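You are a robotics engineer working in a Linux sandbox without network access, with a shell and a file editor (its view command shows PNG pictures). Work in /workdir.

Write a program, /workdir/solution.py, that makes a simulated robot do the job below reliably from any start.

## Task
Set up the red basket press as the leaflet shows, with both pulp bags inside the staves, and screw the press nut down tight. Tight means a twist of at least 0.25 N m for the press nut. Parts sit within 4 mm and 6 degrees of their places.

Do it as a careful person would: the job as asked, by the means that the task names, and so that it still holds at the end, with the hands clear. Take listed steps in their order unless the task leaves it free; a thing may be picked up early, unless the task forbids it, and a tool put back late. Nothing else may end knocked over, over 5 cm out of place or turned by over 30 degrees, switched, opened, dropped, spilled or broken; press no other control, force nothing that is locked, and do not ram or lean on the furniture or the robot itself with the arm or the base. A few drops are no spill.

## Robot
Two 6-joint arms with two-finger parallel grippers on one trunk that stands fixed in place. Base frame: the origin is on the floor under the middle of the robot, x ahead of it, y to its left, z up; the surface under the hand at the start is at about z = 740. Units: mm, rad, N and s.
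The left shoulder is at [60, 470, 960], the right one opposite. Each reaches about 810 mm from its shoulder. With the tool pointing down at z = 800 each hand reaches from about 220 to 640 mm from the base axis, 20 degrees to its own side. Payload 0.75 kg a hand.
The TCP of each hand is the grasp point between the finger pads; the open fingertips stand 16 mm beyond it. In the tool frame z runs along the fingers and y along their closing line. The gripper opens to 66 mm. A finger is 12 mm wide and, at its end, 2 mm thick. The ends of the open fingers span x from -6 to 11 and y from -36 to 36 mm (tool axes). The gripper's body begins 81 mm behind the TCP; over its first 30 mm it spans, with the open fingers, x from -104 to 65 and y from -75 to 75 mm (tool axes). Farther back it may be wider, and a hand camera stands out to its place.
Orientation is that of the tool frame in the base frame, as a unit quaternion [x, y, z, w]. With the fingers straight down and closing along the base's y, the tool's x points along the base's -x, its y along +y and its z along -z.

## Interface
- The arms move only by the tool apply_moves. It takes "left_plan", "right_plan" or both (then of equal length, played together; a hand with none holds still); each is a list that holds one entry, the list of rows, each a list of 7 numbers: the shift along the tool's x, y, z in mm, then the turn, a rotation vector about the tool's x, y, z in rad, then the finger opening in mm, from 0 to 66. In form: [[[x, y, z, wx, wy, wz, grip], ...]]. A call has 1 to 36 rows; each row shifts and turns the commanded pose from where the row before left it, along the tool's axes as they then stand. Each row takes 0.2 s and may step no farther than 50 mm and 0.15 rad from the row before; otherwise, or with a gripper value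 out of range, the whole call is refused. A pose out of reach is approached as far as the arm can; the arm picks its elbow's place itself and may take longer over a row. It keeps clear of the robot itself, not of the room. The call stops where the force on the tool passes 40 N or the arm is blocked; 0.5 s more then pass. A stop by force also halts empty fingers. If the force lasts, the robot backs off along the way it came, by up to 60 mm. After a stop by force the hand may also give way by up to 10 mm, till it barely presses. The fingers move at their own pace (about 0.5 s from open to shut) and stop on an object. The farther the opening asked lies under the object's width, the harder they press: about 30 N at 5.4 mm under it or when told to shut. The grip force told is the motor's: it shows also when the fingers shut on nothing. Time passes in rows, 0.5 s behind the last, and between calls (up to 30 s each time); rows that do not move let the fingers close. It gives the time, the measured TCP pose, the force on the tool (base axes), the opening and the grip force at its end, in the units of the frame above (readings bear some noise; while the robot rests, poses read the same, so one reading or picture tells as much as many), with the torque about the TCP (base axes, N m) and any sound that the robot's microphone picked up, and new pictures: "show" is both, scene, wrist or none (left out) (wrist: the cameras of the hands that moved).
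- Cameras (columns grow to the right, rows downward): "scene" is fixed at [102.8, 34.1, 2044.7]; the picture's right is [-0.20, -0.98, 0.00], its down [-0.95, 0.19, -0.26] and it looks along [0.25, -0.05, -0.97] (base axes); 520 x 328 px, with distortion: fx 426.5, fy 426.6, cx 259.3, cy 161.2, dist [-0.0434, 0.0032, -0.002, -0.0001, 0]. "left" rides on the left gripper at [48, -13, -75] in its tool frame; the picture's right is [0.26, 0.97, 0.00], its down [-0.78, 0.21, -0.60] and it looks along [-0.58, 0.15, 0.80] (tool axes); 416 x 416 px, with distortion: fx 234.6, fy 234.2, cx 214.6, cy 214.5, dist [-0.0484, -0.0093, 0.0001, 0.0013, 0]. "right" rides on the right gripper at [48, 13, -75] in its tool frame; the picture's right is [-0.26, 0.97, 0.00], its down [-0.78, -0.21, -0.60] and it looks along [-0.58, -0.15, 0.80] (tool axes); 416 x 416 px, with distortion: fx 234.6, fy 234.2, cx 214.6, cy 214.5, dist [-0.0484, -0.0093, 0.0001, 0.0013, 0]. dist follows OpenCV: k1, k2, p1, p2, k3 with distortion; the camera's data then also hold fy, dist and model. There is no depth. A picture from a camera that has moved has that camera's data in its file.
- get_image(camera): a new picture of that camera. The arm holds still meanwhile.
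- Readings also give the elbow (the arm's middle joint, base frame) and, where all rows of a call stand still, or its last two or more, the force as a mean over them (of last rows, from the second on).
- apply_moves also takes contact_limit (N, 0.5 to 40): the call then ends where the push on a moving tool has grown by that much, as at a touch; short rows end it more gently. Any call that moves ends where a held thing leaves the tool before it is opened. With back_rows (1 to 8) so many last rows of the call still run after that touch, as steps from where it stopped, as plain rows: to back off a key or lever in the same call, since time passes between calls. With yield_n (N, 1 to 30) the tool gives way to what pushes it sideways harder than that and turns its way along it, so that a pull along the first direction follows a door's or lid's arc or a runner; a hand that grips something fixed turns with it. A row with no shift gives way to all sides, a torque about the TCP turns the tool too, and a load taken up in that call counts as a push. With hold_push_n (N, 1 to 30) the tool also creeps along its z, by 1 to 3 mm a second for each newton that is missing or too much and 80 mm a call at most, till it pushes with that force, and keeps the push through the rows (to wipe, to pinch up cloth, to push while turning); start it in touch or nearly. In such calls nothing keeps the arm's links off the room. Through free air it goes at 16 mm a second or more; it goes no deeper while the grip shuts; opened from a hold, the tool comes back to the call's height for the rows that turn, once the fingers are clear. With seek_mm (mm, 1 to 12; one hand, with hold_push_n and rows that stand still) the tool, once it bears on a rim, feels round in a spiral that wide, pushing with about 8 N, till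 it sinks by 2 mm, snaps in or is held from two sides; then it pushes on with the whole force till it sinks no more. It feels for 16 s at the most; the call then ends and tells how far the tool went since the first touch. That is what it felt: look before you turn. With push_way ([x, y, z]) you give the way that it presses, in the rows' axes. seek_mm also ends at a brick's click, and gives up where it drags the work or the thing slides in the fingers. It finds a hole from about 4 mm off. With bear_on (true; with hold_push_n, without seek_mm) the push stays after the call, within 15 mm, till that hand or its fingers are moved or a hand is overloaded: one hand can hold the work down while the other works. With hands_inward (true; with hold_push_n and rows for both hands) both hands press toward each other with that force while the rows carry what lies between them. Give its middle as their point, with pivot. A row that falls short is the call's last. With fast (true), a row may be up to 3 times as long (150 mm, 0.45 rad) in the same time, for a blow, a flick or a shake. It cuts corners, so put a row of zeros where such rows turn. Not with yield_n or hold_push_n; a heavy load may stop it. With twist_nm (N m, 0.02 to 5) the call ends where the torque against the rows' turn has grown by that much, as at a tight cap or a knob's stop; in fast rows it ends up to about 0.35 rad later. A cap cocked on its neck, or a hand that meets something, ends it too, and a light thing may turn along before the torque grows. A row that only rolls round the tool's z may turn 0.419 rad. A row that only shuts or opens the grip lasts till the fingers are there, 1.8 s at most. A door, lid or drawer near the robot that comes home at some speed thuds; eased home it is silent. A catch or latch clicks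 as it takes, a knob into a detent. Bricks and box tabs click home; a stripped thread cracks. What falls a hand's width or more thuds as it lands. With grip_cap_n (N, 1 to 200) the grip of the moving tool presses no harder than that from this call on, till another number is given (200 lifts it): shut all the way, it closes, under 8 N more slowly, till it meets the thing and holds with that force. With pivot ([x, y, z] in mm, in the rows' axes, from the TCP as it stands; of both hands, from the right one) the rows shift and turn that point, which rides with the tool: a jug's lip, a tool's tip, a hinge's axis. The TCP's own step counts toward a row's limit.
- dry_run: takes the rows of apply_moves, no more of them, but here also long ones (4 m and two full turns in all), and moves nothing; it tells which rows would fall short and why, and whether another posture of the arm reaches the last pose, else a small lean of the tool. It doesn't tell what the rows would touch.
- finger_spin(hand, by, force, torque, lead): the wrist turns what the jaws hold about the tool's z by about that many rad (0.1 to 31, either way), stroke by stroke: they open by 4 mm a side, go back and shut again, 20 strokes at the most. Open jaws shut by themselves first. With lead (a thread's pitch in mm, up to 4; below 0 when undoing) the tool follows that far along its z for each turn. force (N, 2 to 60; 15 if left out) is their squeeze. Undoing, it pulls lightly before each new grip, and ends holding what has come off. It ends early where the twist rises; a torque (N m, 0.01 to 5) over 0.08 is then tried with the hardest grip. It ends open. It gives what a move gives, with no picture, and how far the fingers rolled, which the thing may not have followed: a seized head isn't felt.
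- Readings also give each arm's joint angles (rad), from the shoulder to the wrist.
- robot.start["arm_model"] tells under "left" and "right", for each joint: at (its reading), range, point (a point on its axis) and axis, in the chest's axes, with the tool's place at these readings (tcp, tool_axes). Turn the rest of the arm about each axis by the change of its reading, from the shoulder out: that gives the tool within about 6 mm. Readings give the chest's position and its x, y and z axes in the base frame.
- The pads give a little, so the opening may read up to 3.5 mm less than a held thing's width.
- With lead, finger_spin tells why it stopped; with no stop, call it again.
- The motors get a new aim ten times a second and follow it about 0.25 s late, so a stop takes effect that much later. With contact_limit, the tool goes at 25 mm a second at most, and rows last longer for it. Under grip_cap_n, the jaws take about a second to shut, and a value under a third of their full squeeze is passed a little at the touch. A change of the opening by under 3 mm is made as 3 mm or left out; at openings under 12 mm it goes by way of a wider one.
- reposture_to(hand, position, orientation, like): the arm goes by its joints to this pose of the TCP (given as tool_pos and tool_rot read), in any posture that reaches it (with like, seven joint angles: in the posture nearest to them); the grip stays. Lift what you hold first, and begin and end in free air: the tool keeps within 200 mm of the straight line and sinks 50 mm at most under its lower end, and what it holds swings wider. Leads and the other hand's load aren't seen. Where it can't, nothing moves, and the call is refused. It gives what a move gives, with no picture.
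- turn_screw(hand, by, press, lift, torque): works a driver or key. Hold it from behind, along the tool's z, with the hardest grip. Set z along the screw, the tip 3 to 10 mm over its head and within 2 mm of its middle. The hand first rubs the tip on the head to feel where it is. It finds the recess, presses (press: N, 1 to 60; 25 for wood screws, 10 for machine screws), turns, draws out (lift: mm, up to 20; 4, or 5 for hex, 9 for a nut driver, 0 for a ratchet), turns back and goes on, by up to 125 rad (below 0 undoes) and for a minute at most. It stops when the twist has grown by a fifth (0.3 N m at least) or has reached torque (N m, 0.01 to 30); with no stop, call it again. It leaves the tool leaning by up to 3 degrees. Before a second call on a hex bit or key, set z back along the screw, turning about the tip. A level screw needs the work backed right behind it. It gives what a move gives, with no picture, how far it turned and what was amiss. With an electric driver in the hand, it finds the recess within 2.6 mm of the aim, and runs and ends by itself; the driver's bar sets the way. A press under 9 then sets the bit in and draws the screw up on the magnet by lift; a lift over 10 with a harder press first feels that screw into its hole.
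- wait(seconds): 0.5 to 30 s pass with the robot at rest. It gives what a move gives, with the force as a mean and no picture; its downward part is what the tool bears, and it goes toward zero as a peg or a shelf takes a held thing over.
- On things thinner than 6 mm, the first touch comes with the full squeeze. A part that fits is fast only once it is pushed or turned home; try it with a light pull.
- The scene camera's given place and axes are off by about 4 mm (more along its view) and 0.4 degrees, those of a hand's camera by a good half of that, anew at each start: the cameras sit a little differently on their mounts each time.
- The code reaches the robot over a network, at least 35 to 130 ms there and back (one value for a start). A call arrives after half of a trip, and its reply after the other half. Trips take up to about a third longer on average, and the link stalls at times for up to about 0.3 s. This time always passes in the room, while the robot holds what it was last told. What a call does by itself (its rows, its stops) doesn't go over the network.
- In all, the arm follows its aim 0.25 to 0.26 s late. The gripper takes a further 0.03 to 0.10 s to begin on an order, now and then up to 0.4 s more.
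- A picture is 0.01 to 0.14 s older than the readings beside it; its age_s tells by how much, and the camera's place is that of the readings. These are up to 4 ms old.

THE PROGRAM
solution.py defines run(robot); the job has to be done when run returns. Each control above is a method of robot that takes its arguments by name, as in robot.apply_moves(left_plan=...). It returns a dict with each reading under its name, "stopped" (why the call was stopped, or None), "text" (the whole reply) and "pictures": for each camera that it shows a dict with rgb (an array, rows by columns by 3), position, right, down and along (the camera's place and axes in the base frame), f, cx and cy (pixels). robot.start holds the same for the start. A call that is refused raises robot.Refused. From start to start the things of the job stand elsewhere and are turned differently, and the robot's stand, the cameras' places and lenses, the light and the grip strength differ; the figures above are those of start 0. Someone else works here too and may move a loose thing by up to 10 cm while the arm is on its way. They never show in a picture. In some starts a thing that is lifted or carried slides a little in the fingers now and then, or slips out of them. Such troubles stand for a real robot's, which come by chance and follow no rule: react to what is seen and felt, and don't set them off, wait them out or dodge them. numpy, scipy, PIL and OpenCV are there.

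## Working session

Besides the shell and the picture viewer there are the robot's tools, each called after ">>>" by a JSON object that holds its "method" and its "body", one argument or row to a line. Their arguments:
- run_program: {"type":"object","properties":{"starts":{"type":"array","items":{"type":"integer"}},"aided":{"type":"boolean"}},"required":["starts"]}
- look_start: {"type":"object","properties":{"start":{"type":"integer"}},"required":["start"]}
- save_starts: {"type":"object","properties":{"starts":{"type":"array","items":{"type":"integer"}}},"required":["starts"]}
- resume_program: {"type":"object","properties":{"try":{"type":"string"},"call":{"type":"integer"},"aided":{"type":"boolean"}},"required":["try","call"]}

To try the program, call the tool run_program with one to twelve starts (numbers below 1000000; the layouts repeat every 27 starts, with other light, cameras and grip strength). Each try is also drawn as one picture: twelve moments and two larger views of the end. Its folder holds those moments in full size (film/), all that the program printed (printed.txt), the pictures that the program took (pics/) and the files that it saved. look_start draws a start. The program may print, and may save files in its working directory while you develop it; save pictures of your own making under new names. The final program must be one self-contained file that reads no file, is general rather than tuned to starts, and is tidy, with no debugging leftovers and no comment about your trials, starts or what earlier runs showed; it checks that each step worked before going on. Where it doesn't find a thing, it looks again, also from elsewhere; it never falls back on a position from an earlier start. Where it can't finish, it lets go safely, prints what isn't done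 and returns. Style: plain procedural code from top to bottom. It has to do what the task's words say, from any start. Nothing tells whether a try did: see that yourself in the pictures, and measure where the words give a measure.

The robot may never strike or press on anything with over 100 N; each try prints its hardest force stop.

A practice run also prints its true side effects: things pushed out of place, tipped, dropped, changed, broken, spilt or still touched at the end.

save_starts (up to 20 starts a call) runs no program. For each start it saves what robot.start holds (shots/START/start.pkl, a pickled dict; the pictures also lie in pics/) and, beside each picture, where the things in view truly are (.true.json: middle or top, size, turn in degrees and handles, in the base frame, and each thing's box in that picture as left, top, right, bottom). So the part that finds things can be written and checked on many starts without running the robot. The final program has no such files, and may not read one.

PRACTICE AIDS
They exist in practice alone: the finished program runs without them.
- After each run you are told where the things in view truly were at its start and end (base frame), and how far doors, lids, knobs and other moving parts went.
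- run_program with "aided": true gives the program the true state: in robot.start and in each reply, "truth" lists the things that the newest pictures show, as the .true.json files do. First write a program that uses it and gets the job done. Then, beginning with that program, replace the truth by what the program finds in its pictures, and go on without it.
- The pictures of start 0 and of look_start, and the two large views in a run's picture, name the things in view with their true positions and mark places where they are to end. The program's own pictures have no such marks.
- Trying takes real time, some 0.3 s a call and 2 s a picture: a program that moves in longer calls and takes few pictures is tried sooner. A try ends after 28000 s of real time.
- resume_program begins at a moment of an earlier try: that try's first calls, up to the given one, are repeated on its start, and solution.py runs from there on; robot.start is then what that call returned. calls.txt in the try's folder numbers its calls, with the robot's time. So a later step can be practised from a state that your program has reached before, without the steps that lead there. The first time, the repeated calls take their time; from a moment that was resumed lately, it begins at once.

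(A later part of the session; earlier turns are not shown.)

```bash
cd /workdir; ls dev dev/src; wc -l dev/src/*; cat dev/build.py; cat dev/ed.py
```

```text
dev:
ba.py
build.py
crop.py
dl.py
e2.py
e3.py
e4.py
ed.py
ex.py
f1.py
k0.py
k1.py
kin.py
lay.py
lg.sh
lib.py
m1.py
m2.py
m3.py
m4.py
m5.py
m6.py
m7.py
m8.py
m9.py
mesh.py
mont.py
mv.py
ov.py
p1.py
p2.py
p3.py
parts.py
pf.py
s1.py
src
st.py
t1.py
t2.py
t3.py
t4.py
t5.py
t6.py
trace.py
u1.py
u2.py
u3.py
u4.py
u5.py
u6.py
undef.py
v1.py
v10.py
v11.py
v12.py
v2.py
v3.py
v4.py
v5.py
v6.py
v7.py
v8.py
v9.py

dev/src:
1_geometry.py
2_models.py
3_vision.py
4_search.py
5_motion.py
6_survey.py
7_grips.py
8_handling.py
9_run.py
   149 dev/src/1_geometry.py
   220 dev/src/2_models.py
   404 dev/src/3_vision.py
   135 dev/src/4_search.py
   359 dev/src/5_motion.py
   114 dev/src/6_survey.py
   251 dev/src/7_grips.py
   313 dev/src/8_handling.py
   167 dev/src/9_run.py
  2112 total
"""usage: build.py [final] [main.py]  -> solution.py (dev build keeps #D lines and adds dev/trace.py)"""
import sys,glob,re
final='final' in sys.argv[1:];extra=[a for a in sys.argv[1:] if a.endswith('.py')]
def source(final=False,extra=()):
    s=''.join(open(f).read() for f in sorted(glob.glob('/workdir/dev/src/*.py')))
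    if final: return ''.join(l for l in s.splitlines(True) if not l.rstrip().endswith('#D'))
    return s+'\n\n'+open('/workdir/dev/trace.py').read()+''.join('\n\n'+open(f).read() for f in extra)
if __name__=='__main__':
    s=source(final,extra);compile(s,'solution.py','exec');open('/workdir/solution.py','w').write(s);print(len(s.splitlines()),'lines')
import re
def sub(f,a,b):
    import glob
    p=glob.glob('/workdir/dev/src/%s*'%f)[0]; s=open(p).read(); assert s.count(a)==1,(f,a,s.count(a)); open(p,'w').write(s.replace(a,b))
def redef(f,name,new):
    """replaces a whole top-level function"""
    import glob
    p=glob.glob('/workdir/dev/src/%s*'%f)[0]; s=open(p).read()
    m=re.search(r'^def %s\(.*?(?=^\S|\Z)'%name,s[:],re.S|re.M); i=m.start(); j=re.search(r'\n\n\n(?=\S)|\n*\Z',s[i:]).start()+i
    open(p,'w').write(s[:i]+new.strip('\n')+s[j:] if new.strip() else s[:i]+s[j:].lstrip('\n'))
```

```bash
cd /workdir; cat dev/src/8_handling.py
```

```text
# ---------------------------------------------------------------- picking up and setting down

def grip_spread(name, along, turn):
    """The covariance of a held part that may have slid between the pads or, if it is round or in a skewed grip, turned
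    about its axis. A stave's flat faces keep it from canting."""
    pad, cant = inverse(THINGS[name]['T']) @ shift(*PAD), max(0.012, turn / 4) * (name not in STAVES)
    return (spread([along, 20 * cant, along, cant, turn, cant], pad)
            + spread([0, 0, 0, 0, 0, turn * (3 * ARMS[holder(name)]['skew'] + (name == 'nut'))], shift(*pad[:3, 3])))


def observe_held(view, name):
    """Observes a held part, which may have kept still in the fingers, slid or swung round between the pads."""
    kept, slid = (measure(view, name, grip_spread(name, *sd)) for sd in ((0.8, 0.025), (4, 0.15)))
    fit = slid if convincing(slid) and (not convincing(kept) or slid['match'] > kept['match'] + 0.03) else kept
    if convincing(fit) and norm(fit['twist'][3:]) < 0.15:
        accept(fit)
        return True
    swings = shift(*PAD) @ spin('y', np.outer(np.arange(6), [0.18, -0.18]).ravel()[1:]) @ shift(*-PAD)
    return observe_any(view, name, swings @ THINGS[name]['T'], grip_spread(name, 3.5, 0.07))


def take_hold(hand, name, grip):
    """Shuts the fingers on the part, which they centre."""
    if norm(miss_of(hand, where(name) @ grip['T'])) > 2:
        settle(hand, where(name) @ grip['T'], tries=2)
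    off = to_twist(shift(*-PAD) @ inverse(where(hand)) @ where(name) @ grip['T'] @ shift(*PAD))
    require(norm(off[:3]) < 6, f'the fingers did not get round the {name}')
    set_grip(hand, 0, grip_cap_n=15 if name in BAGS else 200)
    log('  shut', hand, name, ARMS[hand]['gap'], grip['width'], off, NOW['reply'][hand + '_grasp_force'])  #D
    short = grip['width'] - 1.5 - ARMS[hand]['gap']
    require(-4.5 < short < 4.5 + (name == 'block') * max(grip['width'] - 36, 0), f'the fingers did not shut on the {name}')
    pad = shift(*apply(grip['T'], PAD))
    squared = pad @ spin('z', grip['skew'] * (short > 4.5)) @ inverse(pad)
    put(name, hand, shift(*PAD) @ from_twist(off * [1, 0, 1, 0, 1, 0]) @ shift(*-PAD) @ inverse(grip['T']) @ squared, np.zeros((6, 6)))
    ARMS[hand].update({'held width': ARMS[hand]['gap'], 'skew': grip['skew']})
    loosen(name, grip_spread(name, 1.5, 0.03) + spread([0, 0.25, 0, 0.007, 0, 0.007], grip['T'] @ shift(*PAD)))


def pick(plan):
    """Looks at the part from above its grip, takes it and lifts it."""
    hand, name = plan['hand'], plan['name']
    relabel(name, plan['start'])
    above = shift(z=hover_height(name, where(name), where(name) @ plan['T']))
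    set_grip(hand, plan['width'] + 14)
    travel(hand, joints_for(hand, above @ where(name) @ plan['T']))
    view = look(hand)
    require(observe(view, name) or THINGS[name]['parent'] == 'rack' and 'rack' in view['bearings'], f'the {name} is not where it was')
    settle(hand, shift(z=-8) @ above @ where(name) @ plan['T'], within=2)
    require(THINGS[name]['parent'] == 'rack' or observe(look(hand), name), f'the {name} is not where it was')
    descend(hand, where(name) @ plan['T'], 7)
    take_hold(hand, name, plan)
    glide(hand, above @ where(hand))
    if name not in STAVES:
        observe_held(look(hand), name)


def hand_over(plan):
    """Passes the part to the other hand in the air."""
    name, giver, taker, take = plan['name'], plan['hand'], OTHER[plan['hand']], plan['take']
    back = shift(z=-55)
    relabel(name, take['start'])
    carry(name, plan['meeting'])
    set_grip(taker, take['width'] + 22)
    travel(taker, joints_for(taker, where(name) @ take['T'] @ back))
    require(observe_held(look(taker), name), f'the {name} is not in the hand as it was')
    glide(taker, where(name) @ take['T'])
    take_hold(taker, name, take)
    set_grip(giver, ARMS[giver]['held width'] + 22)
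    glide(giver, where(giver) @ back)


def tool_pose_for(name, T):
    """Where the hand has to be for the part that it holds to be at T."""
    return T @ inverse(THINGS[name]['T'])


def carry(name, T):
    travel(holder(name), joints_for(holder(name), tool_pose_for(name, T)))


def poise(name, T, within, tries):
    """Settles a held part so that its foot is where the pose T has it."""
    settle(holder(name), tool_pose_for(name, T), THINGS[name]['T'][:3, 3], within, tries)


def let_go(name, parent, T, cov, wider=8):
    """Opens the fingers a little and lifts them clear of a part that should then have the pose T."""
    hand = holder(name)
    put(name, parent, T, cov)
    set_grip(hand, ARMS[hand]['held width'] + wider)
    glide(hand, shift(z=max(hover_height(name, where(name), where(hand)) + 5, 25)) @ where(hand))
    require(observe(look(hand), name) or inspect(name), f'the {name} is not where it was let go')


def set_down(plan):
    """Stands a held part on the table."""
    name, T = plan['name'], plan['spot'] @ plan['turn']
    carry(name, shift(z=35) @ T)
    require(observe_held(look(holder(name)), name), f'the {name} is not in the hand as it was')
    poise(name, shift(z=8) @ T, 2, 2)
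    descend(holder(name), tool_pose_for(name, shift(z=-2) @ T))
    let_go(name, 'table', T, table_spread(name, T, 4, 0.06), 14 + 16 * (name in STAVES))


# ---------------------------------------------------------------- setting a part into the press

# For each kind: how far above its seat it meets what it goes into or onto, how deep it is felt in, how far above
# the seat it is let go, and poses on its way there, the last one first.
SEATING = {'bag': (26, 8, 3, shift([0, 0, 15], 0, [3, 32, 48])), 'stave': (26, 8, 9, shift([0, 0, 0, 10], 0, [12, 22, 36, 48])),
           'hoop': (19, 5, 19, shift(z=[16, 25, 50, 85])), 'plate': (92, 12, 4, shift(z=[6, 40, 70, 107])),
           'block': (42, 13, 4, shift(z=[4, 25, 57])), 'washer': (18, 6, 9, shift(z=[9, 36])),
           'nut': (12, 0, 0, spin('z', np.array([0, -20, -40, -40, 0]) * DEG) @ shift(z=[0, 0, 0, 32, 32]))}
SEATING = {kind: dict(zip(('mouth', 'depth', 'drop', 'way'), entry)) for kind, entry in SEATING.items()}
# One attempt after the other is aimed so far off (x, y, degrees of yaw).
AIMS = [(0, 0, 0), (0, -1, 0), (0, 1, 0), (0, 0, 0), (1, -2.5, 0), (-1, 2.5, 0), (0, 0, 2.5), (0, 0, -2.5), (-2, -1, 0), (2, 1, 0),
        (0, 4, 0), (0, -4, 0), (0, 1.5, -2.5), (0, -1.5, 2.5), (-2.5, 2, 0), (2.5, -2, 0)]


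def off_seat(name, seat):
    """How far a part's foot is beside and above a seat on the base, and by what angle it leans."""
    T = inverse(where('base') @ seat) @ where(name)
    return norm(T[:2, 3]), T[2, 3], np.arccos(min(T[2, 2], 1))


def sits(name, seat):
    beside, above, lean = off_seat(name, seat)
    turned = wrap(yaw_of(inverse(where('base') @ seat) @ where(name)), kind_of(name)['period']) if name in (*BAGS, 'block') else 0
    return not holder(name) and beside < 4 and abs(above) < (12.5 if name == 'nut' else 8) and max(lean, abs(turned)) < 6 * DEG


def doubt_of(name):
    """The covariance of a part's foot beside the base."""
    H = where(name)[:3, :3] @ relative(name, 'base')[1][:3]
    return H @ NOW['cov'] @ H.T


def sight(name, enough, slid=0.5):
    """Looks at a held part over the base, with the other hand's camera too, till its place is known well enough."""
    hand, doubt = holder(name), grip_spread(name, slid, 0.03 * slid)
    seen = observe(look(hand), name, doubt)
    for _ in range(2):
        state('sighted')  #D
        if seen and np.sqrt(np.trace(doubt_of(name)[:2, :2])) < enough:
            break
        view = look_at(OTHER[hand], apply(where(name), kind_of(name)['marks']), 150, but=[name], doubt=doubt_of(name))
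        if view and observe(view, name, doubt * (not seen)):
            seen, enough = True, max(enough, 0.6)
    park(OTHER[hand])
    require(seen, f'the {name} has moved in the fingers')


def feel_in(name, seat, turn, mouth, depth):
    """Lowers a held part this deep into or onto something whose mouth lies so far above the seat. It touches lightly
    and stirs; if it does not go in, it is lifted, looked at and aimed a little differently."""
    hand = holder(name)

    def height():
        return off_seat(name, seat)[1] - mouth

    poise(name, where('base') @ seat @ shift(z=mouth + 10) @ turn, 2.5, 1)
    for attempt, (x, y, yaw) in enumerate(islice(NOW['aims'], 3)):
        poise(name, where('base') @ seat @ shift(z=mouth + 6) @ turn, 2, 2)
        sight(name, (0.4 if name in ('plate', 'block', 'washer') else 0.75) * (attempt < 2), 1.0 if attempt else 0.5)
        aim = where('base') @ seat @ shift(x, y, mouth + 3) @ spin('z', yaw * DEG)
        poise(name, aim @ turn, 0.55, 4)
        state('poised')  #D
        stalls = 0
        for push in range(7):
            start = height()
            descend(hand, shift(z=-3.5 if push else -5 - start) @ where(hand))
            state('pushed')  #D
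            if height() > -4.5 and push < 3:
                stir(hand, THINGS[name]['T'][:3, 3], 3 + min(push, 1), aim[:3, 3])
                state('stirred')  #D
            if height() < -depth:
                return
            stalls = stalls + 1 if push and start - height() < 1.2 else 0
            if stalls > (height() < -2.5):
                break
        glide(hand, shift(z=12 - height()) @ where(hand))
    raise Trouble(f'the {name} would not go in')


def set_in(name, seat, turn):
    """Takes a part that is held over its seat down into it and lets it go."""
    hand, fit = holder(name), SEATING[name.split()[0]]
    glide(hand, tool_pose_for(name, where('base') @ seat @ shift(z=fit['mouth'] + 15) @ turn))
    feel_in(name, seat, turn, fit['mouth'], fit['depth'])
    rest = off_seat(name, seat)[1] - fit['drop']
    if rest > 15:
        glide(hand, tool_pose_for(name, where('base') @ seat @ shift(z=fit['drop']) @ turn), 6)
    elif rest > 2:
        descend(hand, shift(z=-rest) @ where(hand))
    state('down')  #D
    play = 0.4 if name in STAVES else 1.5
    let_go(name, 'base', seat @ turn, spread([play, play, 0.5, 0.02, 0.02, 0.04]))
    state('seated')  #D


# ---------------------------------------------------------------- the nut

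NUT_SEAT, PITCH = 180.0, 1.75


def turning_grips(firm):
    """Across the hub or two opposite balls; for a firm twist the hand stands behind the balls, so that they wedge."""
    balls = grip_set('nut', 0, 0, 13.7, 0, TILTS[8:-3], 2 * np.abs(TILTS[8:-3] - 0.3) + (0 if firm else 4))
    balls['T'] = spin('z', 15 * DEG * firm) @ balls['T'] @ shift(z=4)
    hub = dict(GRIPS['nut'], cost=1.5 * GRIPS['nut']['cost'] + 6 * firm)
    return joined(*[dict(grips, T=turn @ grips['T']) for turn in variants('nut') for grips in (balls, hub)])


def start_nut(seat, turn):
    """Feels the held nut onto the spindle's end, turns it onto the thread and tries it with a light pull."""
    hand = holder('nut')
    poise('nut', where('base') @ seat @ shift(z=26) @ turn, 2.5, 2)
    poise('nut', where('base') @ seat @ shift(z=19) @ turn, 2, 2)
    sight('nut', 0.4)
    aim = where('base') @ seat @ shift(*next(NOW['aims'])[:2], 15)
    poise('nut', aim @ turn, 0.55, 4)
    state('poised')  #D
    for push in (off_seat('nut', seat)[1] - 10, 3):
        descend(hand, shift(z=-push) @ where(hand))
        state('pushed')  #D
        stir(hand, THINGS['nut']['T'][:3, 3], 3, aim[:3, 3])
        state('stirred')  #D
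    turns = spin('z', -np.arange(10, 91, 10) * DEG) @ turn
    way = tool_pose_for('nut', where('base') @ seat @ shift(z=7.5) @ turns)
    easy = way_costs(hand, shift(z=np.array([[0], [29]])) @ way, np.full(len(way), 28.0), 18, ['nut'], 0) < 5
    lead(hand, joints_for(hand, way[:max(np.cumprod(easy).sum(), 4)]), 15)
    state('turned')  #D
    turned = where(hand)
    lead(hand, straight_way(hand, shift(z=11) @ where(hand), 4), 4)
    state('pulled')  #D
    require(where(hand)[2, 3] < turned[2, 3] + 4.5, 'the nut did not catch the thread')
    move(hand, [joints_for(hand, turned)] * 2)
    state('eased')  #D
    let_go('nut', 'base', seat @ shift(z=10) @ spin('z', yaw_of(relative('nut', 'base')[0])), spread([1, 1, 2, 0.04, 0.04, 0.08]), 18)
    state('seated')  #D


def nut_height():
    return THINGS['nut']['T'][2, 3]


def watch_nut(hand):
    """Looks at the nut, which can only have turned on its thread."""
    view = look(hand)
    poses = shift(z=nut_height()) @ spin('z', yaw_of(THINGS['nut']['T']) + np.array([0, 1, -1, 2, -2, 3]) * PI / 12)
    put('nut', 'base', poses[0], spread([0.4, 0.4, 1.5, 0.01, 0.01, 0.1]))
    require(observe_any(view, 'nut', poses) or inspect('nut', spread([0, 0, 0, 0, 0, 0.3])), 'the nut is not on the spindle')
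    log('NUT', to_twist(THINGS['nut']['T']) * [1, 1, 1, 57.3, 57.3, 57.3])  #D


def turning_plan(firm):
    """The hand, grip and sweep for the next stroke at the nut: a long one while it runs freely, else a firm one."""
    grips, plans = turning_grips(firm), []
    for hand in HANDS:
        cost = 0
        for sweep in np.arange(0, 16 if firm else 91, 15) * DEG:
            way = (where('nut') @ spin('z', -sweep) @ shift(z=[0, 25]))[:, None] @ grips['T']
            cost = np.maximum(cost, way_costs(hand, way, grips['width'], 38, ['nut'], 0) + 2 * parked(hand))
            total = grips['cost'] + cost + (8 * (PI / 2 - sweep) if sweep else np.inf)
            plans.append(dict(some(dict(grips, cost=total), total.argmin()), hand=hand, sweep=sweep))
    require(cheapest(plans) is not NO_PLAN, 'no hand can turn the nut')
    p = cheapest(plans); log('TURNING', p['hand'], 'cost %.1f tilt %d w %d sweep %d' % (p['cost'], np.arccos(-p['T'][2, 2]) / DEG, p['width'], p['sweep'] / DEG + .5), joints_for(p['hand'], where('nut') @ p['T']))  #D
    return cheapest(plans)


def stroke(plan, firm):
    """Grips the nut from just above and turns it. Tells whether it had the full twist, which is so if the twist rose to
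    its limit or the balls were wedged right through, and whether the fingers slid off."""
    hand, T = plan['hand'], where('nut') @ plan['T']
    settle(hand, shift(z=16) @ T, within=1.2)
    descend(hand, T, 5)
    set_grip(hand, 0)
    turns = where('base') @ spin('z', -np.linspace(0, plan['sweep'] + 0.1 * firm, 11)[1:]) @ inverse(where('base'))
    press = shift(z=-3.0 * (nut_height() > NUT_SEAT + 10))
    follow(hand, joints_for(hand, press @ turns @ where(hand)), 30, twist_nm=0.55 if firm else 0.35)
    stopped, slid = NOW['reply']['stopped'] or '', ARMS[hand]['gap'] < 22
    turned = yaw_of(where(hand) @ inverse(T))
    log('STROKE', round(turned / DEG), slid, ARMS[hand]['gap'], NOW['reply'][hand + '_torque'], stopped[:70])  #D
    wedged = firm and turned < -14 * DEG and ARMS[hand]['gap'] > 50
    THINGS['nut']['T'] = shift(z=PITCH * turned / (2 * PI)) @ THINGS['nut']['T'] @ spin('z', turned)
    set_grip(hand, 66)
    glide(hand, shift(z=26) @ where(hand), 25)
    return 'torque' in stopped or wedged, slid


def screw_down():
    """Turns the nut from grip to grip till it bears on the washer and gives no more under a firm twist."""
    heights, firm = [], False
    while len(heights) < 8 or heights[-8] - heights[-1] > 0.3:
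        plan = turning_plan(firm)
        hand, planned = plan['hand'], where('nut')
        park(OTHER[hand])
        set_grip(hand, 66)
        travel(hand, joints_for(hand, shift(z=32) @ planned @ plan['T']))
        watch_nut(hand)
        heights.append(nut_height())
        before = where('nut')
        if abs(yaw_of(inverse(planned) @ before)) > 10 * DEG:
            continue
        twisted, slid = stroke(plan, firm)
        if firm or twisted or slid:
            watch_nut(hand)
            seated, gave = nut_height() < NUT_SEAT + 1.5, abs(wrap(yaw_of(inverse(before) @ where('nut')), PI / 2))
            if firm and seated and twisted and not slid and gave < 5 * DEG:
                return
            firm = seated and not (firm and gave > 15 * DEG)
    raise Trouble('the nut does not go down its thread and get tight')
```

```bash
cd /workdir; cat dev/src/5_motion.py
```

```text
# ---------------------------------------------------------------- clearance

ROBOT_STAND = dict(solids=[slab(-500, 195, -700, 700, 0, 860)])
for entry in KINDS.values():
    entry['points'] = surface_points(entry['mesh']['quads'], max(10, entry['radius'] / 8))


def distance_to(kind, points):
    """The signed distance from points in a part's own frame to its solids."""
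    nearest = np.full(len(points), np.inf)
    for low, high, inner, outer, lean in kind['solids']:
        p = apply(spin('y', -lean), points) if lean else points
        r = np.hypot(p[:, 0], p[:, 1])
        d = np.c_[np.maximum(low - p, p - high), np.maximum(r - outer, inner - r)]
        nearest = np.minimum(nearest, norm(np.maximum(d, 0), axis=1) + np.minimum(d.max(1), 0))
    return nearest


def clearance(points, but=(), reach=70.0):
    """The distance from each point to the table (which may be brushed), the robot's stand or the nearest part, up to reach."""
    nearest = np.full(len(points), reach)
    if 'table' not in but:
        nearest = np.minimum(np.minimum(points[:, 2] - TABLE + 2, reach), distance_to(ROBOT_STAND, points))
    for name in parts(but):
        kind, T = kind_of(name), where(name)
        offset = points - apply(T, kind['middle'])
        near = np.flatnonzero(np.einsum('ij,ij->i', offset, offset) < (kind['radius'] + reach) ** 2)
        if len(near):
            nearest[near] = np.minimum(nearest[near], distance_to(kind, apply(inverse(T), points[near])))
    return nearest


def held_by(hand):
    return next(iter(children(hand)), None)


def true_joints(hand):
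    return ARMS[hand]['q'] + ARMS[hand]['offset'] + ARMS[hand]['slack']


def joints_for(hand, T):
    """The joint readings at which the TCP truly has these poses."""
    return solve_joints(hand, T, 0.19) - ARMS[hand]['offset'] - ARMS[hand]['slack']


def reachable(hand, T):
    return (joint_room(joints_for(hand, T)) > 0) & (solve_joints(hand, T)[..., 2] > LOWEST[2])


def arm_balls(hand, q):
    """Rough balls over the whole arm for these joint readings: centres and radii."""
    frames = link_poses(hand, q + ARMS[hand]['offset'])
    gap = ARMS[hand]['gap'] / 2
    tool = np.r_[HAND_BALLS, [CAMERA_BALL[hand]], [[6, s * (gap + y), z, r] for s in (1, -1) for y, z, r in
                                                  ((2, 8, 10), (6, -10, 14), (12, -32, 20), (16, -58, 26))]]
    links = [(frames[1], np.array([[0, 0, z, 55.0] for z in (0, 100, 200)])),
             (frames[2], np.array([[0, 0, z, 48.0] for z in (0, 60, 120, 180, 240, 290)])), (frames[6], tool)]
    return np.concatenate([apply(F, b[:, :3]) for F, b in links], -2), np.concatenate([b[:, 3] for _, b in links])


def hand_room(hand, T, gap, but=()):
    """The clearance of the hand at each of these poses."""
    centres, radii = hand_balls(hand, gap)
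    return (clearance(apply(T, centres).reshape(-1, 3), but).reshape(len(T), len(radii)) - radii).min(1)


def arm_room(hand, q, but=()):
    """The clearance of the arm and its load from the parts, the stand and the other arm."""
    load = held_by(hand)
    but = (*but, load)
    T = forward(hand, q + ARMS[hand]['offset'] + ARMS[hand]['slack'])
    centres, radii = arm_balls(hand, q)
    room = np.minimum(hand_room(hand, T, ARMS[hand]['gap'], but),
                      (clearance(centres[:, 3:9].reshape(-1, 3), but, 90).reshape(len(q), -1) - radii[3:9]).min(1))
    if load:
        points = apply(T @ THINGS[load]['T'], kind_of(load)['points'])
        room = np.minimum(room, clearance(points.reshape(-1, 3), but).reshape(len(q), -1).min(1))
        few = points[:, ::len(points[0]) // 16]
        centres, radii = np.concatenate([centres, few], 1), np.r_[radii, np.full(few.shape[1], 8)]
    if OTHER[hand] not in but:
        others, sizes = arm_balls(OTHER[hand], ARMS[OTHER[hand]]['q'])
        room = np.minimum(room, (norm(centres[:, :, None] - others, axis=3) - radii[:, None] - sizes).min((1, 2)) - 8)
    return np.minimum(room, (centres[:, 9:, 2] - radii[9:]).min(1) - NOW['unknown up to'])


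# ---------------------------------------------------------------- moving an arm

# Roughly how many mm a turn of each joint moves the hand.
LEVERS = np.array([600, 600, 450, 200, 250, 120])
RUN_UP = np.array([3, 6, 6, 6, 4, 8]) * 1e-3


def play(q):
    """How far each joint stops short of its aim, because of its friction."""
    reach = UPPER_ARM * np.sin(q[1] + CROOK) + FOREARM * np.sin(q[1] + q[2])
    return np.array([3.5, min(1.5 + 0.024 * reach, 13), 9, 2.5, 2.3, 5]) * 1e-3


def rows_between(hand, start, aim, pieces=1):
    """Steps of the tool, each short enough for a row, from one joint aim to the next."""
    poses = forward(hand, np.linspace(start, aim, pieces + 1))
    steps = np.array([to_twist(T) for T in inverse(poses[:-1]) @ poses[1:]])
    excess = max(norm(steps[:, :3], axis=1).max() / 48, norm(steps[:, 3:], axis=1).max() / 0.145)
    return steps.tolist() if excess <= 1 else rows_between(hand, start, aim, int(pieces * excess) + 1)


def send(hand, aims, grip, **options):
    """Sends joint aims as rows. Gives the reason if they were cut short."""
    arm, grip = ARMS[hand], float(np.clip(grip, 0, 66))
    rows = [step + [grip] for start, aim in zip([arm['aim'], *aims], aims) for step in rows_between(hand, start, aim)]
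    for first in range(0, len(rows), 36):
        reply = NOW['robot'].apply_moves(**{hand + '_plan': [rows[first:first + 36]]}, **options)
        note_readings(reply)
        stopped = reply['stopped'] or ('out of reach' if 'out of reach' in reply['text'] else None)
        arm.update(aim=arm['q'] if stopped else aims[-1], grip=grip)
        trace_move(hand, rows, options, reply)  #D
        if stopped:
            return stopped
    return None


def move(hand, aims, **options):
    stopped = send(hand, aims, ARMS[hand]['grip'], **options)
    require(options or not stopped, f'the {hand} arm was stopped ({stopped})')


def lead(hand, path, step, **options):
    """Leads the arm through these joint readings, aiming past each by the play; the last step is eased."""
    arm = ARMS[hand]
    q, arm['sense'] = arm['q'], None
    lag, aims = arm['aim'] - q, []
    for goal in path:
        change = goal - q
        lag = np.where(np.abs(change) > 5e-4, np.sign(change) * play(goal), np.clip(lag, -play(goal), play(goal)) - change)
        poses = forward(hand, np.linspace(q, goal, 6))
        length = sum(max(norm(v[:3]), norm(v[3:]) * 300) for v in map(to_twist, inverse(poses[:-1]) @ poses[1:]))
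        aims += list(np.linspace(q, goal, int(length / step) + 2)[1:] + lag)
        q = goal
    if length > 8:
        aims[-1:] = [aims[-1] - change * f * min(1, step / length) for f in (0.5, 0.2, 0)]
    move(hand, aims, **options)


def follow(hand, path, step=36.0, **options):
    """Leads the arm through free air, where it comes to rest within the play of its aim."""
    arm = ARMS[hand]
    start, change = arm['q'], np.diff([arm['q'], *path], axis=0)[-1]
    lead(hand, path, step, **options)
    most = play(path[-1])
    dragged = (step <= 15) & ((arm['q'] - start) * change > 0) & (np.abs(arm['q'] - start) > 2e-3) & (np.abs(change) > 5e-4)
    arm['aim'] = arm['q'] + np.where(dragged, np.sign(change) * most, np.clip(arm['aim'] - arm['q'], -most, most))


def straight_way(hand, T, step):
    """Joint readings, about this far apart, that take the TCP in a straight line to T."""
    start = where(hand)
    v = to_twist(inverse(start) @ T)
    n = int(max(norm(v[:3]), norm(v[3:]) * 150) / step) + 1
    return joints_for(hand, np.array([start @ from_twist(v * t) for t in np.arange(1, n + 1) / n]))


def glide(hand, T, step=12.0):
    follow(hand, straight_way(hand, T, 15), step)


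def miss_of(hand, T, point=PAD):
    return apply(T, point) - apply(where(hand), point)


def settle(hand, T, point=PAD, within=1.5, tries=3):
    """Puts a point of the tool frame where the pose T has it. The hand comes from just above, every joint from the
    same side each time, so that the miss repeats and can be taken off the aim."""
    arm = ARMS[hand]
    path = joints_for(hand, shift(z=np.linspace(8, 0, 4)) @ T)
    lag = arm['aim'] - arm['q']
    if arm['sense'] is None:
        arm['sense'] = np.where(path[-1] >= path[-2], 1, -1)
        lag = arm['sense'] * play(path[-1])
    back = path[0] - arm['sense'] * (2 * play(path[0]) + np.maximum(RUN_UP - arm['sense'] * (path[-1] - path[0]), 0))
    for attempt in range(tries):
        move(hand, np.r_[[back, back], path, path[-1:]] + lag)
        log('   settle', hand, attempt, miss_of(hand, T, point))  #D
        if norm(miss_of(hand, T, point) * [1, 1, 0.4]) < within and norm(to_twist(inverse(T) @ where(hand))[3:]) < 0.02:
            break
        most = play(path[-1]) + 0.012
        lag = np.clip(lag + (1.0 if attempt == 0 else 0.7) * (path[-1] - arm['q']), -most, most)


def descend(hand, T, step=3.0):
    """Carries the descent on to T, the joints lagging as they do now."""
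    path = straight_way(hand, T, step)
    move(hand, np.r_[path, path[-1:]] + ARMS[hand]['aim'] - ARMS[hand]['q'])


def stir(hand, point, radius, centre):
    """Circles a point of the tool frame round the upright through a centre, using only the joints that have little friction."""
    J = jacobian(hand, true_joints(hand))
    J = where(hand)[:3, :3] @ (J[:3] + np.cross(J[3:].T, point).T)
    ease = np.array([0.3, 0, 0, 1, 1, 1])
    turns = (J * ease).T @ inverse((J * ease) @ J.T + 60 ** 2 * np.eye(3))
    back = np.clip(centre - apply(where(hand), point), -3, 3)[:2]
    move(hand, ARMS[hand]['aim'] + level(back + np.r_[np.tile(circle(radius, 6), (2, 1)), np.zeros((2, 2))], 0) @ turns.T)


def set_grip(hand, opening, **options):
    send(hand, [ARMS[hand]['aim']] * 2, opening, **options)


def leg_cost(hand, a, b, ends):
    """The length of a straight leg in joint space, with a toll where it passes close; infinite if it touches.
    Near the ends of the route, given with their clearances, less room is asked for."""
    q = np.linspace(a, b, int(np.abs(b - a) @ LEVERS / 22) + 2)
    room = arm_room(hand, q)
    needed = np.min([min(clear - 3, clear / 2) + np.abs(q - end) @ LEVERS / 35 for end, clear in ends], 0)
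    wished = np.min([clear + np.abs(q - end) @ LEVERS / 9 for end, clear in ends], 0)
    if (room < np.minimum(needed, 10)).any():
        return np.inf
    return len(q) + 3 + np.maximum(np.minimum(wished, 28) - room, 0).sum()


def displaced(hand, q, back, side, up):
    """The postures with the hand moved so far toward its shoulder, sideways and up."""
    away = apply(spin('z', q[:, 0]), (np.c_[back, side, up] * [-1, 1, 1])[:, None])[:, 0]
    return np.clip(solve_joints(hand, shift(*away.T) @ forward(hand, q)), LOWEST, HIGHEST)


def waypoints(hand, start, goal, count):
    """Clear postures over the two ends of a way or, given a count, at random above and beside it."""
    if count:
        between = start + (goal - start) * np.clip(RANDOM.uniform(-0.7, 1.7, (count, 1)), 0, 1)
        q = displaced(hand, between, *RANDOM.uniform([-0.3, -0.6, 0], [1, 0.6, 1], (count, 3)).T * RANDOM.uniform(60, 100 + count, count))
    else:
        q = displaced(hand, np.repeat([start, goal], 5, 0), *np.tile([[0, 0, 0, 50, 90], [0] * 5, [45, 90, 140, 90, 180]], 2))
    return q[arm_room(hand, q) > 15]


def plan_route(hand, goal):
    """Joint readings that lead clear of everything to the goal, by a roadmap whose legs are checked as needed."""
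    nodes, checked, best = np.array([ARMS[hand]['q'], goal]), {}, (np.inf, None)
    ends = list(zip(nodes, arm_room(hand, nodes)))
    for count in (0, 40, 120, 250) if ends[1][1] > 0 else ():
        nodes = np.r_[nodes, waypoints(hand, *nodes[:2], count)]
        costs = np.abs(nodes[:, None] - nodes) @ LEVERS / 22 + 4
        for _ in range(30 + count // 2):
            blocked = np.bincount([i for (i, j), cost in checked.items() if cost == np.inf], minlength=len(nodes))
            guessed = costs + np.add.outer(blocked, blocked) * (1 + count // 100)
            for leg, cost in checked.items():
                guessed[leg] = cost
            total, before = dijkstra(guessed, indices=0, return_predecessors=True)
            if total[1] >= 0.7 * best[0] - 10:
                break
            route = [1]
            while route[0]:
                route.insert(0, before[route[0]])
            for i, j in zip(route, route[1:]):
                if (i, j) not in checked:
                    checked[i, j] = checked[j, i] = leg_cost(hand, nodes[i], nodes[j], ends)
            best = min(best, (sum(checked[leg] for leg in zip(route, route[1:])), list(nodes[route[1:]])), key=lambda b: b[0])
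        if best[0] < 120 + 30 * count + np.abs(goal - nodes[0]) @ LEVERS / 22:
            break
    return best[1]


def travel(hand, goal):
    """Takes the arm by a clear route to these joint readings."""
    route = plan_route(hand, goal)
    log('  travel', hand, route and len(route), goal)  #D
    require(route, f'the {hand} arm has no clear way')
    follow(hand, route)


def withdraw(hand):
    """Draws a hand that is close to something straight up or, if that is freer, back along its fingers."""
    distances, choices = np.arange(0, 131, 10.0), []
    for way in [shift(z=distances) @ where(hand)] + [where(hand) @ shift(z=-distances)] * (held_by(hand) is None):
        way = way[np.cumprod(reachable(hand, way) | (distances == 0)) > 0]
        room = arm_room(hand, joints_for(hand, way))
        last = np.argmax(room > 15) if room.max() > 15 else len(way) - 1
        choices.append((np.maximum(15 - room[:last + 1], 0).sum() + 100 * (room[last] < 15), last, way[last]))
    _, last, T = min(choices, key=lambda choice: choice[0])
    if last:
        glide(hand, T)
    if ARMS[hand]['q'][2] < LOWEST[2]:
        move(hand, displaced(hand, ARMS[hand]['q'][None], [15], [0], [0]))


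def parking(hand):
    side = 1 if hand == 'left' else -1
    return solve_joints(hand, shift(300, 500 * side, 1090) @ pointing(0.1 * side, 0.2))


def parked(hand):
    return np.abs(ARMS[hand]['q'] - parking(hand)).max() < 0.1


def park(hand):
    route = None if parked(hand) else plan_route(hand, parking(hand))
    if route:
        follow(hand, route)


# ---------------------------------------------------------------- looking

def look(camera):
    """A new picture; the camera takes its bearings from the parts that stand firm."""
    view = view_of(camera, NOW['robot'].get_image(camera=camera)['pictures'][camera])
    firm = [name for name in ('base', 'rack') if name in parts()] + [name for name in ('hoop', 'plate') if name in children('base')]
    view['bearings'] = [name for name in firm if observe(view, name)]
    return dict(view, camera=where('camera ' + camera))


def in_plain_view(hand, T, points, scenery):
    """The share of these points that the hand's camera would see with the TCP at T."""
    camera, load = T @ THINGS['camera ' + hand]['T'], held_by(hand)
    quads = np.concatenate([scenery, apply(T, hand_quads(ARMS[hand]['gap']))]
                           + ([apply(T @ THINGS[load]['T'], kind_of(load)['mesh']['quads'])] if load else []))
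    sight = points - camera[:3, 3]
    clear = cast(camera[:3, 3], unit(sight), quads, quads[:, 0])[0] > norm(sight, axis=1) - 6
    return (clear & in_picture(NOW['lens'][hand], pixels(NOW['lens'][hand], apply(inverse(camera), points)), 15)).mean()


def viewpoints(hand, points, distance, wish, but, doubt):
    """Joints from which the hand's camera sees the points, the best first: near the wished (heading, tilt, roll) or
    else near by, and across the direction in which their place is most in doubt."""
    target, n = points.mean(0), 2500
    angles = RANDOM.uniform([-1.4, -0.35, -1.2], [1.4, 1.15, 1.2], (n, 3))
    ahead = np.arctan2(*(target - SHOULDER[hand])[1::-1])
    R = pointing(ahead + angles[:, 0], angles[:, 1]) @ spin('z', angles[:, 2])
    far = distance * RANDOM.uniform(0.85, 1.7, n)
    rays = unit(np.c_[RANDOM.uniform(-0.2, 0.2, n), RANDOM.uniform(-0.55, -0.1, n), np.ones(n)]) * far[:, None]
    T = shift(*(target - np.einsum('nij,nj->ni', R[:, :3, :3], apply(THINGS['camera ' + hand]['T'], rays))).T) @ R
    q = joints_for(hand, T)
    cost = 4 * (far / distance - 1) + 8 * np.maximum(0.65 - q[:, 2], 0)
    cost += np.abs(q - ARMS[hand]['q']) @ [2, 1, 1, 0.5, 0.7, 0.3] if wish is None else 3 * norm(angles - wish, axis=1)
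    if doubt is not None:
        sight = unit(target - (T @ THINGS['camera ' + hand]['T'])[:, :3, 3])
        left = inverse(inverse(doubt) + (np.eye(3) - sight[:, :, None] * sight[:, None]) / (far[:, None, None] / 500) ** 2)
        cost += 15 * np.sqrt(left[:, 0, 0] + left[:, 1, 1])
    order = np.flatnonzero(reachable(hand, T))
    order, clear = order[np.argsort(cost[order])], []
    for chunk in np.split(order, range(200, len(order), 200)) if len(order) else ():
        clear += list(chunk[arm_room(hand, q[chunk]) > 26]) if len(clear) < 60 else []
    scenery, best = backdrop(dict(arms=arm_quads([OTHER[hand]])), (*but, held_by(hand)))[0], []
    for k in clear[:80]:
        if cost[k] < min(best, default=(np.inf,))[0] or len(best) < 3:
            best.append((cost[k] + 15 * (1 - in_plain_view(hand, T[k], points, scenery)), k))
    return [q[k] for _, k in sorted(best)[:3]]


def look_at(hand, points, distance, wish=None, but=(), doubt=None):
    """Brings the hand's camera to bear on the points and takes a picture; None if there is no way to such a place."""
    for q in viewpoints(hand, np.array(points, float), distance, wish, but, doubt):
        route = plan_route(hand, q)
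        if route:
            follow(hand, route)
            return look(hand)
    return None
```

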